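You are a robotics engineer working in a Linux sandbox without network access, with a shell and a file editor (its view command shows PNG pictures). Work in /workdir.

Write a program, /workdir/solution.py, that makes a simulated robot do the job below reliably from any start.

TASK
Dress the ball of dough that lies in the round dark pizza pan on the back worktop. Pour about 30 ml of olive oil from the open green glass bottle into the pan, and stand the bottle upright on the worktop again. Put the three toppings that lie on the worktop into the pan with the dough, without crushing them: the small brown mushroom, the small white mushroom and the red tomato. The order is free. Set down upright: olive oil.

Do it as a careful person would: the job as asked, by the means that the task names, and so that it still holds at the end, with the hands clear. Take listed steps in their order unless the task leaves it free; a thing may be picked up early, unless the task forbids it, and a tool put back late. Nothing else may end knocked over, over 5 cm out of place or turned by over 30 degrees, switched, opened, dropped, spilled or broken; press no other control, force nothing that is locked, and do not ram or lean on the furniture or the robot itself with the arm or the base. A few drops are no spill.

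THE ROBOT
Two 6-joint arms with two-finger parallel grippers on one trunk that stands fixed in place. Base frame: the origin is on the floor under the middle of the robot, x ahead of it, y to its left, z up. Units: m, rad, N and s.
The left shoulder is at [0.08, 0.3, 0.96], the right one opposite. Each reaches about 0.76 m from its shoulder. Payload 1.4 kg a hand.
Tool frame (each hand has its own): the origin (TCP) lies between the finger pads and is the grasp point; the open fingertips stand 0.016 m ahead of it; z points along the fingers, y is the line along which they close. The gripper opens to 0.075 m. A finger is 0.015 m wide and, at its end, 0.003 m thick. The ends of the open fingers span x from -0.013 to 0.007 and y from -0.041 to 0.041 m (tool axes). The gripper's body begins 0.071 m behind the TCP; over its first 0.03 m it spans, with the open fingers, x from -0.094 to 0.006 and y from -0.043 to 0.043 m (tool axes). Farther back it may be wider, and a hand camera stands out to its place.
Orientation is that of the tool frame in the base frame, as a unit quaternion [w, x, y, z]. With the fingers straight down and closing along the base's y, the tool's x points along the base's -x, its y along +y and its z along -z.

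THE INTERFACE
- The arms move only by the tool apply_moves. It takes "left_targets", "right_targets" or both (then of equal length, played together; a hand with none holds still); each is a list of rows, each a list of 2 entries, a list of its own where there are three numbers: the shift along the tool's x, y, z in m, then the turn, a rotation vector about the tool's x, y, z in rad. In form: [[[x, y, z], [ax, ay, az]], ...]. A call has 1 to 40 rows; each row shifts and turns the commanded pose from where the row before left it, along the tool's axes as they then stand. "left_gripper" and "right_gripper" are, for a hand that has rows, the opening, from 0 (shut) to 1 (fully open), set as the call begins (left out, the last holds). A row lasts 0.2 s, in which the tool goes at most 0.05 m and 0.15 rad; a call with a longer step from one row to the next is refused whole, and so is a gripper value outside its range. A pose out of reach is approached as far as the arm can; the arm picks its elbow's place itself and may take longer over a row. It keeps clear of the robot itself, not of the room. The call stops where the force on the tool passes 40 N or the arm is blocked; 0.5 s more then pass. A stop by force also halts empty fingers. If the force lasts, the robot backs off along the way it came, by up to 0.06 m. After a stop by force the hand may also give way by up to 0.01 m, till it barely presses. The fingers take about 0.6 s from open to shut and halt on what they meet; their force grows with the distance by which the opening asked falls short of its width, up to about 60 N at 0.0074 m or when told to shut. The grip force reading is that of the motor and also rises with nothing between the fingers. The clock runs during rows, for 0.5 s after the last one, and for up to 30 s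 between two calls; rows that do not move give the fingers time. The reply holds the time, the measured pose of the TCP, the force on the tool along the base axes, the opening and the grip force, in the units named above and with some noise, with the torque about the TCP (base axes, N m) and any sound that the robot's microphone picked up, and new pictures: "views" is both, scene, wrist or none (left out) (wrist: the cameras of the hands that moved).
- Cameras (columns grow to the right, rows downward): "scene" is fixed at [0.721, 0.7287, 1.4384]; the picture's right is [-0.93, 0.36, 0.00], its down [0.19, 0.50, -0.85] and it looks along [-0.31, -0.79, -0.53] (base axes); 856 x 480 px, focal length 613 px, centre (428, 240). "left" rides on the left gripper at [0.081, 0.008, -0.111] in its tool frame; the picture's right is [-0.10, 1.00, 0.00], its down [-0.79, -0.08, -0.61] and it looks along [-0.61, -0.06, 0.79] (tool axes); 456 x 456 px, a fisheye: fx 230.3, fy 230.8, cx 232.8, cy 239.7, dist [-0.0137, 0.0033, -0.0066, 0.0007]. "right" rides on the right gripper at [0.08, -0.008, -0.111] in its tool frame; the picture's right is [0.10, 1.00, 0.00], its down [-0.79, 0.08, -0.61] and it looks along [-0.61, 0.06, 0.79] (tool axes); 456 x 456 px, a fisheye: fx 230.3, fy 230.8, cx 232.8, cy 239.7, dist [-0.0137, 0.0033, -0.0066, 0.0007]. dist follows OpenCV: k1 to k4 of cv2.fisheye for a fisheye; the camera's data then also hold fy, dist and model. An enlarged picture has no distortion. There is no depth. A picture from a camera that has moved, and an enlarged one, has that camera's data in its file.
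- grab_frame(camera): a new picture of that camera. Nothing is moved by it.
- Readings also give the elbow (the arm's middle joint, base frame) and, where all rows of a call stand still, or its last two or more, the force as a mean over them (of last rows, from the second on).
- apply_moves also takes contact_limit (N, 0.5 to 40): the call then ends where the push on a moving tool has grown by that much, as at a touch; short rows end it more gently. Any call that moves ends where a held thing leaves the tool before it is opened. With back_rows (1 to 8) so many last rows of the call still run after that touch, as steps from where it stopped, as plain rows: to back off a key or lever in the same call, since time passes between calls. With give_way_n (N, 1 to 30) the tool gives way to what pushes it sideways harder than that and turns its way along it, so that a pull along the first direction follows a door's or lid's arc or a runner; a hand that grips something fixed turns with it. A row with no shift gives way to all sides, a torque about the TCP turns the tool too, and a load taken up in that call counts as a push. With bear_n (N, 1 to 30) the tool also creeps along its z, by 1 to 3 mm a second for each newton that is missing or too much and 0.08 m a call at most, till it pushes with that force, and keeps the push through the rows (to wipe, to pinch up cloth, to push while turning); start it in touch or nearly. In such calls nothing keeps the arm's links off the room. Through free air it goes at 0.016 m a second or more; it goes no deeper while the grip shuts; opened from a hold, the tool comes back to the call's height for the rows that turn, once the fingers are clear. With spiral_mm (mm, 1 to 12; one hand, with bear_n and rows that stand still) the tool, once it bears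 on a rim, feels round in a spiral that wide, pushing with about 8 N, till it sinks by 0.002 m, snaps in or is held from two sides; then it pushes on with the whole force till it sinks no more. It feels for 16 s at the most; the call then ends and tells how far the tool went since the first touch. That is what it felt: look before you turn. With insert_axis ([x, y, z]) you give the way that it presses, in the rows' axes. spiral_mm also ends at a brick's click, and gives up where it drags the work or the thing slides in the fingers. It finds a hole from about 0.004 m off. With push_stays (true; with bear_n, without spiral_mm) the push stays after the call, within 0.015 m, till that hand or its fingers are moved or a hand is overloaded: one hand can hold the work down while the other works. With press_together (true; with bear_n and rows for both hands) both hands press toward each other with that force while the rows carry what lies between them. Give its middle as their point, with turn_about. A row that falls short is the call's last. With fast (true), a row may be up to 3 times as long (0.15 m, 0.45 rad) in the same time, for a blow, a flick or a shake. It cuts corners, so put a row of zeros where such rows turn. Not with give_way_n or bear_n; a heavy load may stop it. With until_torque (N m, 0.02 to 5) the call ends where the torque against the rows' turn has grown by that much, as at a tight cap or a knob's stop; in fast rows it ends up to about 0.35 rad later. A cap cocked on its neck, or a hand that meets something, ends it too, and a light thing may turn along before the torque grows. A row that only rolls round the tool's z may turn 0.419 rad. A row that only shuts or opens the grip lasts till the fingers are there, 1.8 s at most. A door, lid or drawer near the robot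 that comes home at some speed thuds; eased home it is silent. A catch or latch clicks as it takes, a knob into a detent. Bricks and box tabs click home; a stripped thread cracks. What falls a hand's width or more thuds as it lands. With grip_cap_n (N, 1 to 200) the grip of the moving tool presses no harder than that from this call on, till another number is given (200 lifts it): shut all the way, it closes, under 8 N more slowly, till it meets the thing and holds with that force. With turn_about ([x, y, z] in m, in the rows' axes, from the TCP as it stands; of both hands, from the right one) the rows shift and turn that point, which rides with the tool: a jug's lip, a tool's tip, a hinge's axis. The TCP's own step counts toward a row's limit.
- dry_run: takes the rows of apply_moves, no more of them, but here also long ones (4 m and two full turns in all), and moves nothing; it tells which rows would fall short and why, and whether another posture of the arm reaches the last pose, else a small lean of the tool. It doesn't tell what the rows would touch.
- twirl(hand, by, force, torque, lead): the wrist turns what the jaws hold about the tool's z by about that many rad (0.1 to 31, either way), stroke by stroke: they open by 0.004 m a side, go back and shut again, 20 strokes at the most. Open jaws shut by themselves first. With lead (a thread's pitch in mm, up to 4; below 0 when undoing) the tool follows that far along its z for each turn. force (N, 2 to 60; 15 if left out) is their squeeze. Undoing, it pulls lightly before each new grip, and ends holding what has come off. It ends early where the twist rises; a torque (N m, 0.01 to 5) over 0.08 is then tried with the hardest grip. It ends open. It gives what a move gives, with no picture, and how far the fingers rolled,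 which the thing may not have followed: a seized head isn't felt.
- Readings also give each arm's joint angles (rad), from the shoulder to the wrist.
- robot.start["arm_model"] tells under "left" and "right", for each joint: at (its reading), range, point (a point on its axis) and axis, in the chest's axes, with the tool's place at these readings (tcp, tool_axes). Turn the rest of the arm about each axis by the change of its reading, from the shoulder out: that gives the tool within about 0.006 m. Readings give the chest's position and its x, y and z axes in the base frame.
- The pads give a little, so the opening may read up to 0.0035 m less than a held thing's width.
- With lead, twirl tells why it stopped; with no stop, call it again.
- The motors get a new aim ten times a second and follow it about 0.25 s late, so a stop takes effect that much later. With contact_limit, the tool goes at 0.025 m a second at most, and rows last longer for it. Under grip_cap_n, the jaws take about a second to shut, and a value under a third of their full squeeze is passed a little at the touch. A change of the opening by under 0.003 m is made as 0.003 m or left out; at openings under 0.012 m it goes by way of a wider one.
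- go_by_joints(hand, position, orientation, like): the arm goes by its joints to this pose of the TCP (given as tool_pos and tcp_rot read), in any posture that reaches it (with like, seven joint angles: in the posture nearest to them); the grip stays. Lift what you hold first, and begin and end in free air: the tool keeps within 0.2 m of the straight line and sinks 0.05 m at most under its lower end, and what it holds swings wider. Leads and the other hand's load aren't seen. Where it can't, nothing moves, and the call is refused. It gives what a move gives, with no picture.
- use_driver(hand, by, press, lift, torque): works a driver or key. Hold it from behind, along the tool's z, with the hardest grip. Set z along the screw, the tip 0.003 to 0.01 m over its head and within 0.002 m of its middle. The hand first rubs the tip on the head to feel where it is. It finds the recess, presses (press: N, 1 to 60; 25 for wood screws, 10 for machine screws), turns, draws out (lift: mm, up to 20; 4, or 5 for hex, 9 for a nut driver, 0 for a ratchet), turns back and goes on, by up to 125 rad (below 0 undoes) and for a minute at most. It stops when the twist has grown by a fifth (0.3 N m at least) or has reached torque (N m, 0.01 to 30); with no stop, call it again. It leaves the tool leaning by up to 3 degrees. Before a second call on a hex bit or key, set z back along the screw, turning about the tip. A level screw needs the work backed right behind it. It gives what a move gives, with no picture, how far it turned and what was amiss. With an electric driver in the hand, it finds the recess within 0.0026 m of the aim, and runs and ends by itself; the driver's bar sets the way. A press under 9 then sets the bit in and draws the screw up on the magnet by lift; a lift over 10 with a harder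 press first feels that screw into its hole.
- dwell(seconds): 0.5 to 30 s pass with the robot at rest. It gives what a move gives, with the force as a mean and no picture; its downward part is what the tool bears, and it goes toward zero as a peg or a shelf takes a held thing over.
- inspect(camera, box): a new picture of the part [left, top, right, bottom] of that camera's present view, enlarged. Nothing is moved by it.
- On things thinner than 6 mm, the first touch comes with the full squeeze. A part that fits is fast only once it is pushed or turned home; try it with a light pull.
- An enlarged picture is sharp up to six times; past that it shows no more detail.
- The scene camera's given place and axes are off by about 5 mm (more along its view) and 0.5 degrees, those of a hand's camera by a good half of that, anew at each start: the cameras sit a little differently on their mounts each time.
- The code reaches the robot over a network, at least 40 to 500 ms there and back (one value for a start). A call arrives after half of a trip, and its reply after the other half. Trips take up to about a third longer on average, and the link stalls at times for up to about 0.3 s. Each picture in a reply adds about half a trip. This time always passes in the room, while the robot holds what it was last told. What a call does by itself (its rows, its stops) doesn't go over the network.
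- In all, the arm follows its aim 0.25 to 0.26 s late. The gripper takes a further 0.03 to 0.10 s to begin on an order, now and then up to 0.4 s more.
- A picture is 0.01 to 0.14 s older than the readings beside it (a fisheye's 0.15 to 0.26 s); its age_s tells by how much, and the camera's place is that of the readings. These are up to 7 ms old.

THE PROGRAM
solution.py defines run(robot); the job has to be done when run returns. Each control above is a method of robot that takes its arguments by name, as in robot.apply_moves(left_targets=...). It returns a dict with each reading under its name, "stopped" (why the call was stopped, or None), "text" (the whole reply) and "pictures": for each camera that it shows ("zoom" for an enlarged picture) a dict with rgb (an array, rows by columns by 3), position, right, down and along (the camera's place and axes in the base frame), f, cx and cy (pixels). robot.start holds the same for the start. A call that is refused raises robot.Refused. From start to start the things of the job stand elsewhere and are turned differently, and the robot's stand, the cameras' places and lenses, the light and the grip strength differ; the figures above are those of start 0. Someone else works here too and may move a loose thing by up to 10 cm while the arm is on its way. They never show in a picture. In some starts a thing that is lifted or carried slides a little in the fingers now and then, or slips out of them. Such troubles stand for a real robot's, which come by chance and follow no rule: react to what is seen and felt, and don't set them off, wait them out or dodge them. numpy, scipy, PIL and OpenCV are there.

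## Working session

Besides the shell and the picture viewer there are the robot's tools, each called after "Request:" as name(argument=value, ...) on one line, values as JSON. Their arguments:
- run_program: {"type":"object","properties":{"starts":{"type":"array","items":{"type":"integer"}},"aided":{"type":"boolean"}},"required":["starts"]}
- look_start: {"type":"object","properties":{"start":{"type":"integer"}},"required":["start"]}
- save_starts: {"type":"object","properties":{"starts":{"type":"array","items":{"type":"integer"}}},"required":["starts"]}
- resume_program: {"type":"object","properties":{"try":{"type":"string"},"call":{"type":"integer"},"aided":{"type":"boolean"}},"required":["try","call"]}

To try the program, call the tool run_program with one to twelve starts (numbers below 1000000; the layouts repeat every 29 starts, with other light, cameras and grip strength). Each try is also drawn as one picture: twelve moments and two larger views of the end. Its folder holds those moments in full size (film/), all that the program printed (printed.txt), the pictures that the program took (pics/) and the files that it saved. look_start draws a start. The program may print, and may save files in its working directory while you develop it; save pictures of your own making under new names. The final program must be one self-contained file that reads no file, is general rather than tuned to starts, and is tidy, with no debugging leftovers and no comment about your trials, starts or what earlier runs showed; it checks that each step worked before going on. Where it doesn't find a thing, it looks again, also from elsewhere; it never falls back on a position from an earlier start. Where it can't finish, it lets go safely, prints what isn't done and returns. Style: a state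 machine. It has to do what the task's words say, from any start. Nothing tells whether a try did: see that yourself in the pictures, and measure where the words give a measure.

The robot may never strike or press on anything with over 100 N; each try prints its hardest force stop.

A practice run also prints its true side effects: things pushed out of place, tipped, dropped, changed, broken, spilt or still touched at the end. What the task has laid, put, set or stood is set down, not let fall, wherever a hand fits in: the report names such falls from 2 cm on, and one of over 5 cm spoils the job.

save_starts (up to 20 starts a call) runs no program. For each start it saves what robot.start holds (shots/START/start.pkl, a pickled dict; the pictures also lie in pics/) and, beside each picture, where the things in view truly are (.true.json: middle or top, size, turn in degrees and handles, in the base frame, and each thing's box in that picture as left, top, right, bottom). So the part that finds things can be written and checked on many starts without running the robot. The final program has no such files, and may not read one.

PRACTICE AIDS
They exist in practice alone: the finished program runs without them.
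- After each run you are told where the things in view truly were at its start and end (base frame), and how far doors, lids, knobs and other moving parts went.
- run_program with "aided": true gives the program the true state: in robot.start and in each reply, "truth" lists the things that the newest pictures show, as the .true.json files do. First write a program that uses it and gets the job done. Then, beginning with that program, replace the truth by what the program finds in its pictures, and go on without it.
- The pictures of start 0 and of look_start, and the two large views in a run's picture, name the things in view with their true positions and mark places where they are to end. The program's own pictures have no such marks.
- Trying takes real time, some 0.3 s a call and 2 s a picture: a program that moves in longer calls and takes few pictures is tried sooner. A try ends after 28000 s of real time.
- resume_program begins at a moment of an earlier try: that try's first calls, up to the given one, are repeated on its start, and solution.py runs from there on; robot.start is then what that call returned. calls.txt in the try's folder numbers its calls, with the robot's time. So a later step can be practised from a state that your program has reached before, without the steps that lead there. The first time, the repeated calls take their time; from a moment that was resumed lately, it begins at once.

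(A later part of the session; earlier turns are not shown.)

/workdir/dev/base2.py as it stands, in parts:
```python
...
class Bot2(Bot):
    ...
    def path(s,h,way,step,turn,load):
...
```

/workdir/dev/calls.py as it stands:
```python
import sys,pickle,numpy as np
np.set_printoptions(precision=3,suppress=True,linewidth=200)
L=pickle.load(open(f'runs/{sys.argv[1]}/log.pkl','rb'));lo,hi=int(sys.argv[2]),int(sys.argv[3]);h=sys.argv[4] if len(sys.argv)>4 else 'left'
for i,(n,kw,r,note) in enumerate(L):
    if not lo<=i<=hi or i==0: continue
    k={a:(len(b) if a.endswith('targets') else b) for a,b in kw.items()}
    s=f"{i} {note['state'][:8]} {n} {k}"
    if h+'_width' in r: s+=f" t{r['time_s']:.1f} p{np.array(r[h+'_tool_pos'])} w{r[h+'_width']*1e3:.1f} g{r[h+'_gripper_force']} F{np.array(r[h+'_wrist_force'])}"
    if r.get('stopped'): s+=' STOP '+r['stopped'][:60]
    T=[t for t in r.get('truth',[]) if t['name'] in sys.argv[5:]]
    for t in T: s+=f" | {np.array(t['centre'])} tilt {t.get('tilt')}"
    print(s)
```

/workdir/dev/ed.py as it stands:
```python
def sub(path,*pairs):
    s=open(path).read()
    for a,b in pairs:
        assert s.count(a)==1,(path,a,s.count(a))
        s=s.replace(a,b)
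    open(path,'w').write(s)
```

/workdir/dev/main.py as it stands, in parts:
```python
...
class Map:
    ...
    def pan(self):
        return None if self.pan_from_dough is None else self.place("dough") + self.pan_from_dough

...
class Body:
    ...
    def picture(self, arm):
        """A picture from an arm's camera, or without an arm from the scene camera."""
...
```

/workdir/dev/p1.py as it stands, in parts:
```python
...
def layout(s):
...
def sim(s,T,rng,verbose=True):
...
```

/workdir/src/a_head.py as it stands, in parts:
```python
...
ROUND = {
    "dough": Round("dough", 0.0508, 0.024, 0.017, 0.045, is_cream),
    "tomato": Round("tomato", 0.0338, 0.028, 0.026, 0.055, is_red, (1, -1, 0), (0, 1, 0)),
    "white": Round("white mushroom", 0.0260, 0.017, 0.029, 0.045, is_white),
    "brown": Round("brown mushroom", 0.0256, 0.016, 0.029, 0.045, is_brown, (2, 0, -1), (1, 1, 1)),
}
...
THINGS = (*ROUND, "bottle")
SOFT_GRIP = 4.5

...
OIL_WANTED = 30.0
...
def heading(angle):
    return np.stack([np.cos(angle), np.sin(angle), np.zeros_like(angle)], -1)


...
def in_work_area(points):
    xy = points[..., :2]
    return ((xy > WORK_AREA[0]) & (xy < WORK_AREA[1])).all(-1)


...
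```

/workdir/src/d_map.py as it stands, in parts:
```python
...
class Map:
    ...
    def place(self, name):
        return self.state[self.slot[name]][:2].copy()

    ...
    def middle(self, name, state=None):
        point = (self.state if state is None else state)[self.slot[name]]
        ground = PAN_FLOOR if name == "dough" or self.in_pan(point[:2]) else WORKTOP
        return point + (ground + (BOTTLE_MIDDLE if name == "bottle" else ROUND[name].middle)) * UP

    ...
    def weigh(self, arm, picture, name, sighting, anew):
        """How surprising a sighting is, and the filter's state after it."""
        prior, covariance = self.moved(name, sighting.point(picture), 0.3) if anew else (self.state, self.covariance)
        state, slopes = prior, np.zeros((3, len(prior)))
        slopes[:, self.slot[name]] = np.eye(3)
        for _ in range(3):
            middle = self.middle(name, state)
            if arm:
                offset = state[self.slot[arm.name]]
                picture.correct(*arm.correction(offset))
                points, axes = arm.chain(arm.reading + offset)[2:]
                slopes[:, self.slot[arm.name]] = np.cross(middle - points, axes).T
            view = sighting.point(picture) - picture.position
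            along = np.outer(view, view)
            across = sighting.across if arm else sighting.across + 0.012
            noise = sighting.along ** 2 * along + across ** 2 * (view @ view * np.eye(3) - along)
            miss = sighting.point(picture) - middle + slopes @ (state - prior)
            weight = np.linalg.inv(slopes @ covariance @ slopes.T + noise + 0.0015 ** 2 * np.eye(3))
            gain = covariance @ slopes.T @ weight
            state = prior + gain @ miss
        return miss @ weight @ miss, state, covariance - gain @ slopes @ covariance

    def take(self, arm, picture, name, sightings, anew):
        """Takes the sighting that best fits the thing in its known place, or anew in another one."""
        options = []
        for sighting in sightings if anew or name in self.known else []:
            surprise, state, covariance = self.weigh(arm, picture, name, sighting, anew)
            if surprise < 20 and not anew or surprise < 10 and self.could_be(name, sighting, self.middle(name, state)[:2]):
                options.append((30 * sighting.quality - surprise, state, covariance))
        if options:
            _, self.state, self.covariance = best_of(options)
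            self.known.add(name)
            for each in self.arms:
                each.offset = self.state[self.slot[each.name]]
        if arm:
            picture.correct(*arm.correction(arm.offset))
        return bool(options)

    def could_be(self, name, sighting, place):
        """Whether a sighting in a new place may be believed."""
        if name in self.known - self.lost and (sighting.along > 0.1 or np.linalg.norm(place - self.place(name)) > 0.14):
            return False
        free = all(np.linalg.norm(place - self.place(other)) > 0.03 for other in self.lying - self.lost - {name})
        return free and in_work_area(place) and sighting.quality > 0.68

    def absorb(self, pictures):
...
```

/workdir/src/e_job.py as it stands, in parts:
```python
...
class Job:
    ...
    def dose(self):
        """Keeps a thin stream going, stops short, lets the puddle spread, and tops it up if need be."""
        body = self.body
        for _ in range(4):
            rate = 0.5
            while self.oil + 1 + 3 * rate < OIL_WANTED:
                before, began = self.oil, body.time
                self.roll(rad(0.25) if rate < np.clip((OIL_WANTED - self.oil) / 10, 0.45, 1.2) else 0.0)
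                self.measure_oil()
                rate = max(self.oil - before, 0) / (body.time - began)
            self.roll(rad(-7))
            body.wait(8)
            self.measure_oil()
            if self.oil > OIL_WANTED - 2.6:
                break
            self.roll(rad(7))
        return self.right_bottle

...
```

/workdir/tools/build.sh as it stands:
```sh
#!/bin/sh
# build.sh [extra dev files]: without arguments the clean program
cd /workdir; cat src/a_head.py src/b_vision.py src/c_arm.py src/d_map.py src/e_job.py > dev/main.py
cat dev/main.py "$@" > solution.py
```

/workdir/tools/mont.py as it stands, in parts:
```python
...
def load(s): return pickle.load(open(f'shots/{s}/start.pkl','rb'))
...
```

```bash
cd /workdir; cat > dev/mp.py <<'E'
import sys,pickle,numpy as np
np.set_printoptions(precision=0,suppress=True,linewidth=250)
L=pickle.load(open(f'runs/{sys.argv[1]}/log.pkl','rb'));prev=None
for i,(n,kw,r,note) in enumerate(L[1:-1],1):
    if n=='grab_frame':
        x=L[i+1][3]['x'][12:].reshape(5,3)*1e3
        T=[(np.array(t['centre'])*1e3,t.get('tilt')) for t in r.get('truth',[]) if t['name'] in('mushroom','tomato','olive oil bottle')]
        if prev is None or abs(x-prev).max()>12 or len(sys.argv)>2: print(i,note['state'][:7],note['target'],kw['camera'][0],'tom',x[1],'wh',x[2],'br',x[3],'bot',x[4][:2],'| true',*[f'{c}{t}' for c,t in T])
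        prev=x
E
python dev/mp.py 017_start13; python dev/mp.py 017_start24;  python dev/mp.py 017_start20
```

```text
4 survey None l tom [0. 0. 0.] wh [0. 0. 0.] br [0. 0. 0.] bot [0. 0.] | true [598. 311. 919.]0 [444. 354. 842.]0 [ 551. -231.  842.]0 [ 667. -294.  846.]0
7 survey None s tom [ 675. -296.    0.] wh [ 558. -233.    0.] br [449. 352.   0.] bot [610. 309.] | true [598. 311. 919.]0 [444. 354. 842.]0 [ 551. -231.  842.]0 [ 667. -294.  846.]0
35 survey white l tom [ 681. -297.    0.] wh [ 450. -257.    0.] br [449. 352.   0.] bot [609. 310.] | true [598. 311. 919.]0 [444. 354. 842.]0 [ 104. -551.   21.]168 [ 667. -294.  846.]0
62 search white s tom [ 681. -295.    0.] wh [632.  94.   1.] br [450. 350.   0.] bot [608. 309.] | true [598. 311. 919.]0 [444. 354. 842.]0 [ 104. -551.   21.]168 [ 667. -294.  846.]0
100 survey tomato l tom [ 649. -185.    0.] wh [632.  94.   1.] br [450. 350.   0.] bot [607. 310.] | true [598. 311. 919.]0 [444. 354. 842.]0 [ 642. -232.  846.]0
103 survey tomato s tom [ 656. -230.    1.] wh [627.  76.  -1.] br [450. 351.   0.] bot [607. 310.] | true [598. 311. 919.]0 [444. 354. 842.]0 [ 642. -232.  846.]0
145 place_t tomato r tom [530.  25.  -1.] wh [654.  52. -16.] br [448. 351.   0.] bot [606. 310.] | true [598. 311. 919.]0 [444. 354. 842.]0 [519.  22. 850.]0
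175 survey brown l tom [531.  26.  -1.] wh [649.  51. -13.] br [507. 271.   0.] bot [608. 310.] | true [598. 311. 919.]0 [476. 310. 842.]0 [519.  22. 850.]0
178 survey brown s tom [531.  23.  -1.] wh [649.  51. -13.] br [482. 308.   0.] bot [608. 310.] | true [598. 311. 919.]0 [476. 310. 842.]0 [519.  22. 850.]0
210 place_t brown l tom [531.  22.  -1.] wh [650.  50. -13.] br [582. 136.   1.] bot [609. 309.] | true [598. 311. 919.]0 [574. 136. 846.]0 [519.  22. 850.]0
4 survey None l tom [0. 0. 0.] wh [0. 0. 0.] br [0. 0. 0.] bot [0. 0.] | true [572. 175. 919.]0 [437. 228. 842.]0 [ 421. -319.  842.]0 [ 635. -280.  846.]0
7 survey None s tom [ 638. -284.    0.] wh [ 422. -323.    0.] br [436. 224.   0.] bot [576. 172.] | true [572. 175. 919.]0 [437. 228. 842.]0 [ 421. -319.  842.]0 [ 635. -280.  846.]0
34 survey white l tom [ 627. -292.    0.] wh [ 459. -259.    0.] br [429. 221.   0.] bot [569. 167.] | true [572. 175. 919.]0 [437. 228. 842.]0 [ 445. -291.  842.]0 [ 635. -280.  846.]0
37 survey white s tom [ 632. -289.    0.] wh [ 439. -299.   -1.] br [430. 223.   0.] bot [570. 170.] | true [572. 175. 919.]0 [437. 228. 842.]0 [ 445. -291.  842.]0 [ 635. -280.  846.]0
73 place_t white r tom [ 632. -288.    0.] wh [ 494. -134.   -2.] br [429. 224.   0.] bot [570. 170.] | true [572. 175. 919.]0 [437. 228. 842.]0 [ 501. -129.  846.]0 [ 635. -280.  846.]0
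102 survey tomato l tom [ 589. -191.    0.] wh [ 493. -134.   -3.] br [428. 223.   0.] bot [568. 169.] | true [572. 175. 919.]0 [437. 228. 842.]0 [ 501. -129.  846.]0 [ 626. -321.  843.]170
105 survey tomato s tom [ 618. -327.    2.] wh [ 492. -134.   -2.] br [425. 225.   0.] bot [566. 172.] | true [572. 175. 919.]0 [437. 228. 842.]0 [ 501. -129.  846.]0 [ 626. -321.  843.]170
141 place_t tomato r tom [462. -32.  -1.] wh [ 491. -134.   -2.] br [424. 226.   0.] bot [565. 173.] | true [572. 175. 919.]0 [437. 228. 842.]0 [ 501. -129.  846.]0 [474. -29. 847.]170
168 survey brown l tom [464. -34.  -1.] wh [ 490. -136.   -1.] br [321. 272.   0.] bot [567. 171.] | true [572. 175. 919.]0 [428. 774.  23.]154 [ 501. -129.  846.]0 [474. -29. 847.]170
190 search brown s tom [466. -36.  -0.] wh [ 492. -137.   -1.] br [572. -92.   0.] bot [568. 170.] | true [572. 175. 919.]0 [ 501. -129.  846.]0 [474. -29. 847.]170
4 survey None l tom [0. 0. 0.] wh [0. 0. 0.] br [0. 0. 0.] bot [0. 0.] | true [598. 347. 919.]0 [483. 356. 842.]0 [ 439. -248.  842.]0 [ 651. -253.  846.]0
7 survey None s tom [ 652. -258.    0.] wh [ 437. -251.    0.] br [482. 355.   0.] bot [602. 345.] | true [598. 347. 919.]0 [483. 356. 842.]0 [ 439. -248.  842.]0 [ 651. -253.  846.]0
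36 survey white l tom [ 642. -265.    0.] wh [ 486. -200.    0.] br [477. 353.   0.] bot [597. 342.] | true [598. 347. 919.]0 [483. 356. 842.]0 [ 472. -221.  842.]0 [ 651. -253.  846.]0
39 survey white s tom [ 647. -263.    0.] wh [ 466. -229.   -2.] br [477. 355.   0.] bot [597. 344.] | true [598. 347. 919.]0 [483. 356. 842.]0 [ 472. -221.  842.]0 [ 651. -253.  846.]0
71 place_t white r tom [ 646. -260.    0.] wh [565. -47.  -2.] br [477. 355.   0.] bot [597. 345.] | true [598. 347. 919.]0 [483. 356. 842.]0 [571. -44. 846.]0 [ 651. -253.  846.]0
106 survey tomato l tom [ 616. -167.    0.] wh [565. -48.  -2.] br [477. 355.   0.] bot [597. 344.] | true [598. 347. 919.]0 [483. 356. 842.]0 [571. -44. 846.]0 [ 632. -208.  846.]0
109 survey tomato s tom [ 626. -216.    1.] wh [566. -49.  -1.] br [477. 355.   0.] bot [597. 345.] | true [598. 347. 919.]0 [483. 356. 842.]0 [571. -44. 846.]0 [ 632. -208.  846.]0
147 place_t tomato r tom [515.  41.  -0.] wh [564. -50.  -2.] br [475. 356.   0.] bot [596. 345.] | true [598. 347. 919.]0 [483. 356. 842.]0 [571. -44. 846.]0 [523.  46. 850.]0
175 survey brown l tom [515.  41.  -1.] wh [564. -50.  -2.] br [527. 264.   0.] bot [596. 344.] | true [598. 347. 919.]0 [513. 310. 842.]0 [571. -44. 846.]0 [523.  46. 850.]0
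178 survey brown s tom [516.  40.  -1.] wh [565. -51.  -2.] br [506. 306.  -1.] bot [597. 344.] | true [598. 347. 919.]0 [513. 310. 842.]0 [571. -44. 846.]0 [523.  46. 850.]0
212 place_t brown l tom [516.  40.  -2.] wh [564. -51.  -2.] br [564. 132.  -0.] bot [597. 345.] | true [599. 346. 919.]0 [571. 138. 846.]0 [571. -44. 846.]0 [523.  46. 850.]0
```

```bash
cd /workdir; python - <<'E'
import sys;sys.path.insert(0,'dev')
from ed import sub
sub('src/d_map.py',
('''            if surprise < 20 and not anew or surprise < 10 and self.could_be(name, sighting, self.middle(name, state)[:2]):
                options''','''            middle = self.middle(name, state)
            if surprise < 20 and not anew or surprise < 10 and self.could_be(name, sighting, picture.position, middle):
                options'''),
('''    def could_be(self, name, sighting, place):
        """Whether a sighting in a new place may be believed."""
        if name in self.known - self.lost and (sighting.along > 0.1 or np.linalg.norm(place - self.place(name)) > 0.14):
            return False
        free = all(np.linalg.norm(place - self.place(other)) > 0.03 for other in self.lying - self.lost - {name})
        return free and in_work_area(place) and sighting.quality > 0.68
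''','''    def could_be(self, name, sighting, eye, middle):
        """Whether a sighting in a new place may be believed: it is clear, and no other thing is in its way."""
        if name in self.known - self.lost and (sighting.along > 0.1 or np.linalg.norm(middle - self.middle(name)) > 0.14):
            return False
        line = np.linspace(eye, middle, 200)
        hidden = any(np.linalg.norm(line - self.middle(other), axis=1).min() < max(ROUND[other].radius, 0.03)
                     for other in (self.lying & set(ROUND)) - self.lost - {name})
        return not hidden and in_work_area(middle) and sighting.quality > 0.68
'''))
E
python dev/calls.py 017_start20 178 212 left "olive oil bottle" | cut -c1-190 | awk 'NR%1==0' | grep -v dwell
```

```text
178 survey grab_frame {'camera': 'scene'} | [0.598 0.347 0.919] tilt 0
179 take_top apply_moves {'left_targets': 11} t242.7 p[0.473 0.308 0.93 ] w75.0 g0.1 F[-0.5 -1.5  2.4] | [0.598 0.347 0.919] tilt 0
181 take_top grab_frame {'camera': 'left'} | [0.598 0.347 0.919] tilt 0
182 take_top apply_moves {'left_targets': 5} t245.7 p[0.493 0.31  0.888] w75.0 g0.0 F[-3.7 -1.5  1.1] | [0.598 0.347 0.919] tilt 0
184 take_top apply_moves {'left_targets': 2} t247.8 p[0.495 0.313 0.889] w75.0 g0.1 F[-3.1  0.  -1.3] | [0.598 0.347 0.919] tilt 0
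187 take_top grab_frame {'camera': 'left'} | [0.598 0.347 0.919] tilt 0
188 take_top apply_moves {'left_targets': 5} t252.1 p[0.517 0.314 0.853] w75.0 g0.1 F[-4.9 -0.9  0.7] | [0.598 0.347 0.919] tilt 0
191 take_top grab_frame {'camera': 'left'} | [0.598 0.347 0.919] tilt 0
192 take_top apply_moves {'left_targets': 7, 'grip_cap_n': 4.5, 'left_gripper': 0.0} t258.6 p[0.518 0.314 0.853] w44.6 g3.3 F[-3.2 -0.2  1.2] | [0.599 0.346 0.919] tilt 0
193 take_top apply_moves {'left_targets': 6} t260.4 p[0.51  0.314 0.895] w44.6 g3.3 F[ 0.6 -0.2 -2. ] | [0.599 0.346 0.919] tilt 0
196 take_top grab_frame {'camera': 'left'} | [0.599 0.346 0.919] tilt 0
197 place_to apply_moves {'left_targets': 13} t266.7 p[0.573 0.136 0.912] w44.6 g3.1 F[-5.5  1.7 -1.1] | [0.599 0.346 0.919] tilt 0
199 place_to grab_frame {'camera': 'left'} | [0.599 0.346 0.919] tilt 0
200 place_to apply_moves {'left_targets': 5} t269.7 p[0.577 0.131 0.875] w44.6 g3.1 F[-0.3  0.6  1.6] | [0.599 0.346 0.919] tilt 0
202 place_to apply_moves {'left_targets': 2} t272.1 p[0.576 0.129 0.871] w44.6 g3.3 F[0.5 1.4 0.7] | [0.599 0.346 0.919] tilt 0
205 place_to grab_frame {'camera': 'left'} | [0.599 0.346 0.919] tilt 0
206 place_to apply_moves {'left_targets': 3} t275.8 p[0.574 0.129 0.858] w44.6 g3.8 F[-1.6  0.9  1.8] | [0.599 0.346 0.919] tilt 0
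208 place_to apply_moves {'left_targets': 4, 'grip_cap_n': 4.5, 'left_gripper': 0.7813333333333333} t278.5 p[0.573 0.129 0.854] w58.6 g0.0 F[0.9 0.6 1.8] | [0.599 0.346 0.919] tilt 0
209 place_to apply_moves {'left_targets': 7} t280.6 p[0.537 0.141 0.913] w58.6 g0.1 F[ 5.7 -1.   0.6] | [0.599 0.346 0.919] tilt 0
210 place_to apply_moves {'left_targets': 1, 'grip_cap_n': 200, 'left_gripper': 1.0} t281.6 p[0.536 0.141 0.912] w74.7 g0.1 F[ 3.5  0.1 -0.9] | [0.599 0.346 0.919] tilt 0
212 place_to grab_frame {'camera': 'left'} | [0.599 0.346 0.919] tilt 0
```

```bash
cd /workdir; cat > dev/x4.py <<'E'
def DEV(rec,job):
    """toppings only, other grip forces"""
    body=job.body;job.oil_done=True;fi=body.fingers
    def f(arm,width,force=200,rows=3):
        if force==SOFT_GRIP and width==0:
            y=job.world.pan[1];force=({'white':7,'tomato':7,'brown':7} if y<-.025 else {'white':12,'tomato':12,'brown':4.5} if y<.025 else {'white':4.5,'tomato':40,'brown':40})[job.target]
            fi(arm,width,force,rows);print(job.target,force,arm.width,rec.log[-1][2][arm.name+'_gripper_force'])
        else: fi(arm,width,force,rows)
    body.fingers=f
E
tools/build.sh dev/hook.py dev/x4.py; python - <<'E'
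import sys;sys.path.insert(0,'/workdir/dev')
import os;os.chdir('/workdir')
from p1 import layout
print([(s,layout(s)['pan'].tolist()) for s in range(29)])
E
```

```text
[(0, [0.67, 0.0]), (1, [0.57, 0.0]), (2, [0.67, 0.0]), (3, [0.62, 0.0]), (4, [0.57, 0.05]), (5, [0.62, -0.05]), (6, [0.62, -0.05]), (7, [0.57, 0.0]), (8, [0.67, 0.0]), (9, [0.57, -0.05]), (10, [0.52, 0.0]), (11, [0.67, 0.0]), (12, [0.62, 0.0]), (13, [0.62, 0.05]), (14, [0.57, 0.05]), (15, [0.52, 0.05]), (16, [0.57, 0.05]), (17, [0.57, -0.05]), (18, [0.57, 0.0]), (19, [0.57, 0.0]), (20, [0.62, 0.05]), (21, [0.57, 0.0]), (22, [0.52, 0.0]), (23, [0.52, 0.0]), (24, [0.57, -0.05]), (25, [0.62, 0.0]), (26, [0.52, -0.05]), (27, [0.57, 0.0]), (28, [0.52, 0.0])]
```

Request:
run_program(starts=[9,12,14], aided=true)

```text
start 9: the program ran to its end; ended at 196 s after 123 calls; force stops 0; side effects: none; picture: runs/018_start9/film.png
truly, at the start (base frame, m): olive oil bottle middle [0.556, 0.193, 0.919], turned 179.0 degrees; pizza pan middle [0.57, -0.05, 0.831], turned -90.0 degrees; back counter worktop top [0.648, -0.355, 0.82], turned -90.0 degrees; mushroom middle [0.404, 0.243, 0.842], turned 143.0 degrees; mushroom middle [0.433, -0.38, 0.842], turned -172.0 degrees; tomato middle [0.54, -0.345, 0.846], turned 137.0 degrees; lid middle [0.6, 0.35, 0.828], turned -90.0 degrees; top left back counter drawer middle [0.588, 0.434, 0.709], slid to 0.0 (shut 0.0, open 0.455); pepper mill middle [0.673, 0.191, 0.871], turned -90.0 degrees; pepper mill head middle [0.673, 0.191, 0.943], turned to 0.0 degrees (shut 0.0, open 360.0); dough ball middle [0.57, -0.05, 0.844]; mixer bowl middle [0.58, 0.567, 0.936], turned -90.0 degrees; stand mixer beater middle [0.58, 0.585, 0.951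], turned to 0.0 degrees (shut 0.0, open 180.0); caper jar middle [0.757, 0.34, 0.886], turned -140.0 degrees; lid middle [0.757, 0.34, 0.949], turned -140.0 degrees; second left back counter drawer middle [0.588, 0.434, 0.581], slid to 0.0 (shut 0.0, open 0.455)
truly, at the end (base frame, m): olive oil bottle middle [0.556, 0.193, 0.919], turned 179.0 degrees; pizza pan middle [0.57, -0.05, 0.831], turned -90.0 degrees; back counter worktop top [0.648, -0.355, 0.82], turned -90.0 degrees; mushroom middle [0.545, 0.046, 0.846], turned 124.0 degrees; mushroom middle [0.497, -0.124, 0.846], turned -138.0 degrees; tomato middle [0.468, -0.025, 0.85], turned 164.0 degrees; pepper mill head middle [0.673, 0.191, 0.943], turned to 0.0 degrees (shut 0.0, open 360.0); lid middle [0.6, 0.35, 0.828], turned -90.0 degrees; stand mixer beater middle [0.58, 0.585, 0.951], turned to 0.0 degrees (shut 0.0, open 180.0)
truly, parts that move: top left back counter drawer slides from 0 (shut) to 455 (open) mm: 0 at the start, 0 to 0 on the way, 0 at the end; pepper mill head turns from 0 (shut) to 360 (open) degrees: 0 at the start, 0 to 0 on the way, 0 at the end; stand mixer beater turns from 0 (shut) to 180 (open) degrees: 0 at the start, 0 to 0 on the way, 0 at the end; second left back counter drawer slides from 0 (shut) to 455 (open) mm: 0 at the start, 0 to 0 on the way, 0 at the end; middle back counter cupboard door turns from 0 (shut) to 94 (open) degrees: 0 at the start, 0 to 0 on the way, 0 at the end; left back counter cupboard door turns from 0 (shut) to 94 (open) degrees: 0 at the start, 0 to 0 on the way, 0 at the end
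white 7 0.0429 6.8
tomato 7 0.0612 5.7
brown 7 0.0456 6.8
Done, with about 0 ml of oil.

start 12: the program ran to its end; ended at 163 s after 121 calls; force stops 0; side effects: none; picture: runs/018_start12/film.png
truly, at the start (base frame, m): olive oil bottle middle [0.551, 0.36, 0.919], turned -58.0 degrees; pizza pan middle [0.62, 0.0, 0.831], turned -90.0 degrees; back counter worktop top [0.698, -0.305, 0.82], turned -90.0 degrees; mushroom middle [0.6, 0.23, 0.842], turned 63.0 degrees; mushroom middle [0.517, -0.307, 0.842], turned -126.0 degrees; tomato middle [0.637, -0.344, 0.846], turned 88.0 degrees; mixer bowl middle [0.63, 0.617, 0.936], turned -90.0 degrees; stand mixer beater middle [0.63, 0.635, 0.951], turned to 0.0 degrees (shut 0.0, open 180.0); lid middle [0.65, 0.4, 0.828], turned -90.0 degrees; top left back counter drawer middle [0.638, 0.484, 0.709], slid to 0.0 (shut 0.0, open 0.455); dough ball middle [0.62, 0.0, 0.844]; stand mixer middle [0.7, 0.635, 0.932], turned -90.0 degrees; middle back counter cupboard door middle [0.447, -0.403, 0.47], turned to 0.0 degrees (shut 0.0, open 94.0); second left back counter drawer middle [0.638, 0.484, 0.581], slid to 0.0 (shut 0.0, open 0.455); stand mixer head middle [0.711, 0.635, 1.106], turned to -0.0 degrees (shut 0.0, open 50.0)
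truly, at the end (base frame, m): olive oil bottle middle [0.551, 0.36, 0.919], turned -58.0 degrees; pizza pan middle [0.62, 0.0, 0.831], turned -90.0 degrees; back counter worktop top [0.698, -0.305, 0.82], turned -90.0 degrees; mushroom middle [0.571, 0.09, 0.846], turned 34.0 degrees; mushroom middle [0.572, -0.089, 0.846], turned -103.0 degrees; tomato middle [0.521, -0.001, 0.85], turned 132.0 degrees
truly, parts that move: stand mixer beater turns from 0 (shut) to 180 (open) degrees: 0 at the start, 0 to 0 on the way, 0 at the end; top left back counter drawer slides from 0 (shut) to 455 (open) mm: 0 at the start, 0 to 0 on the way, 0 at the end; middle back counter cupboard door turns from 0 (shut) to 94 (open) degrees: 0 at the start, 0 to 0 on the way, 0 at the end; second left back counter drawer slides from 0 (shut) to 455 (open) mm: 0 at the start, 0 to 0 on the way, 0 at the end; stand mixer head turns from 0 (shut) to 50 (open) degrees: -0 at the start, -0 to -0 on the way, -0 at the end; pepper mill head turns from 0 (shut) to 360 (open) degrees: 0 at the start, 0 to 0 on the way, 0 at the end; left back counter cupboard door turns from 0 (shut) to 94 (open) degrees: 0 at the start, 0 to 0 on the way, 0 at the end
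white 12 0.0448 8.3
tomato 12 0.0616 8.0
brown 4.5 0.046 4.0
Done, with about 0 ml of oil.

start 14: the program ran to its end; ended at 160 s after 125 calls; force stops 0; side effects: tomato broken; mushroom broken; picture: runs/018_start14/film.png
truly, at the start (base frame, m): olive oil bottle middle [0.59, 0.286, 0.919], turned 33.0 degrees; pizza pan middle [0.57, 0.05, 0.831], turned -90.0 degrees; back counter worktop top [0.648, -0.255, 0.82], turned -90.0 degrees; mushroom middle [0.468, 0.379, 0.842], turned 27.0 degrees; mushroom middle [0.393, -0.246, 0.842], turned -178.0 degrees; tomato middle [0.645, -0.209, 0.846], turned 36.0 degrees; lid middle [0.6, 0.45, 0.828], turned -90.0 degrees; pepper mill middle [0.673, 0.291, 0.871], turned -90.0 degrees; pepper mill head middle [0.673, 0.291, 0.943], turned to 0.0 degrees (shut 0.0, open 360.0); dough ball middle [0.57, 0.05, 0.844]; top left back counter drawer middle [0.588, 0.534, 0.709], slid to 0.0 (shut 0.0, open 0.455); caper jar middle [0.757, 0.44, 0.886], turned -140.0 degrees; lid middle [0.757, 0.44, 0.949], turned -140.0 degrees; middle back counter cupboard door middle [0.397, -0.353, 0.47], turned to 0.0 degrees (shut 0.0, open 94.0); mixer bowl middle [0.58, 0.667, 0.936], turned -90.0 degrees; second left back counter drawer middle [0.588, 0.534, 0.581], slid to 0.0 (shut 0.0, open 0.455)
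truly, at the end (base frame, m): olive oil bottle middle [0.59, 0.286, 0.919], turned 33.0 degrees; pizza pan middle [0.57, 0.05, 0.831], turned -90.0 degrees; back counter worktop top [0.648, -0.255, 0.82], turned -90.0 degrees; mushroom middle [0.522, 0.138, 0.846], turned -3.0 degrees; mushroom middle [0.518, -0.038, 0.846], turned -158.0 degrees; tomato middle [0.473, 0.051, 0.85], turned 48.0 degrees; pepper mill head middle [0.673, 0.291, 0.943], turned to 0.0 degrees (shut 0.0, open 360.0)
truly, parts that move: pepper mill head turns from 0 (shut) to 360 (open) degrees: 0 at the start, 0 to 0 on the way, 0 at the end; top left back counter drawer slides from 0 (shut) to 455 (open) mm: 0 at the start, 0 to 0 on the way, 0 at the end; middle back counter cupboard door turns from 0 (shut) to 94 (open) degrees: 0 at the start, 0 to 0 on the way, 0 at the end; second left back counter drawer slides from 0 (shut) to 455 (open) mm: 0 at the start, 0 to 0 on the way, 0 at the end; left back counter cupboard door turns from 0 (shut) to 94 (open) degrees: 0 at the start, 0 to 0 on the way, 0 at the end; stand mixer beater turns from 0 (shut) to 180 (open) degrees: 0 at the start, 0 to 0 on the way, 0 at the end
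white 4.5 0.0475 3.4
tomato 40 0.0422 30.5
brown 40 0.031 28.8
Done, with about 0 ml of oil.
```

```bash
cd /workdir; python - <<'E'
import sys;sys.path.insert(0,'dev')
from ed import sub
sub('src/a_head.py',('SOFT_GRIP = 4.5','SOFT_GRIP = 5.5'))
sub('src/e_job.py',('while self.oil + 1 + 3 * rate < OIL_WANTED:','while self.oil + 1.5 + 3.5 * rate < OIL_WANTED:'),('OIL_WANTED - 2.6','OIL_WANTED - 3.3'))
E
tools/build.sh dev/hook.py dev/x2.py
cat > dev/p2.py <<'E'
from p1 import *
R={'bottle':.031,'white':.026,'brown':.026,'tomato':.034}
ok=0;N=0
for k in range(int(sys.argv[1])):
    rng=np.random.default_rng(1000+k);s=k%29;T=layout(s);T['pan0']=T['pan'];n=list(R)[rng.integers(4)]
    for _ in range(100):
        p=T[n]+rng.uniform(.04,.1)*heading(rng.uniform(0,6.3))[:2]
        others=[(T[m],R[m]) for m in R if m!=n]+[(T['pan'],.164),(T['pan']+[.103,.241],.028),(T['pan']+[.187,.39],.03),(T['pan']+[.03,.4],.015)]
        if p[0]>T['pan'][0]-.21+R[n] and p[1]<T['pan'][1]+.46 and all(np.linalg.norm(p-c)>r+R[n]+.02 for c,r in others): break
    old=T[n];T[n]=p;N+=1
    import io,contextlib
    b=io.StringIO()
    with contextlib.redirect_stdout(b): r=sim(s,T,rng,False)
    ok+=r
    if not r: print(s,n,old,'->',p,'pan',T['pan'],'bottle',T['bottle'],'brown',T['brown'],b.getvalue()[b.getvalue().index('FAIL'):].strip())
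print(ok,N)
E
python dev/p2.py 232
```

```text
Still running in the background as job /tmp/bash_jobs.1000/043f01c8aa8d (pid 4645).
```

```bash
cat /tmp/bash_jobs.1000/043f01c8aa8d/stdout /tmp/bash_jobs.1000/043f01c8aa8d/stderr
```

```text
5 tomato [ 0.741 -0.292] -> [ 0.815 -0.308] pan [ 0.62 -0.05] bottle [0.633 0.208] brown [0.522 0.222] FAIL the tomato cannot be reached
231 232
```

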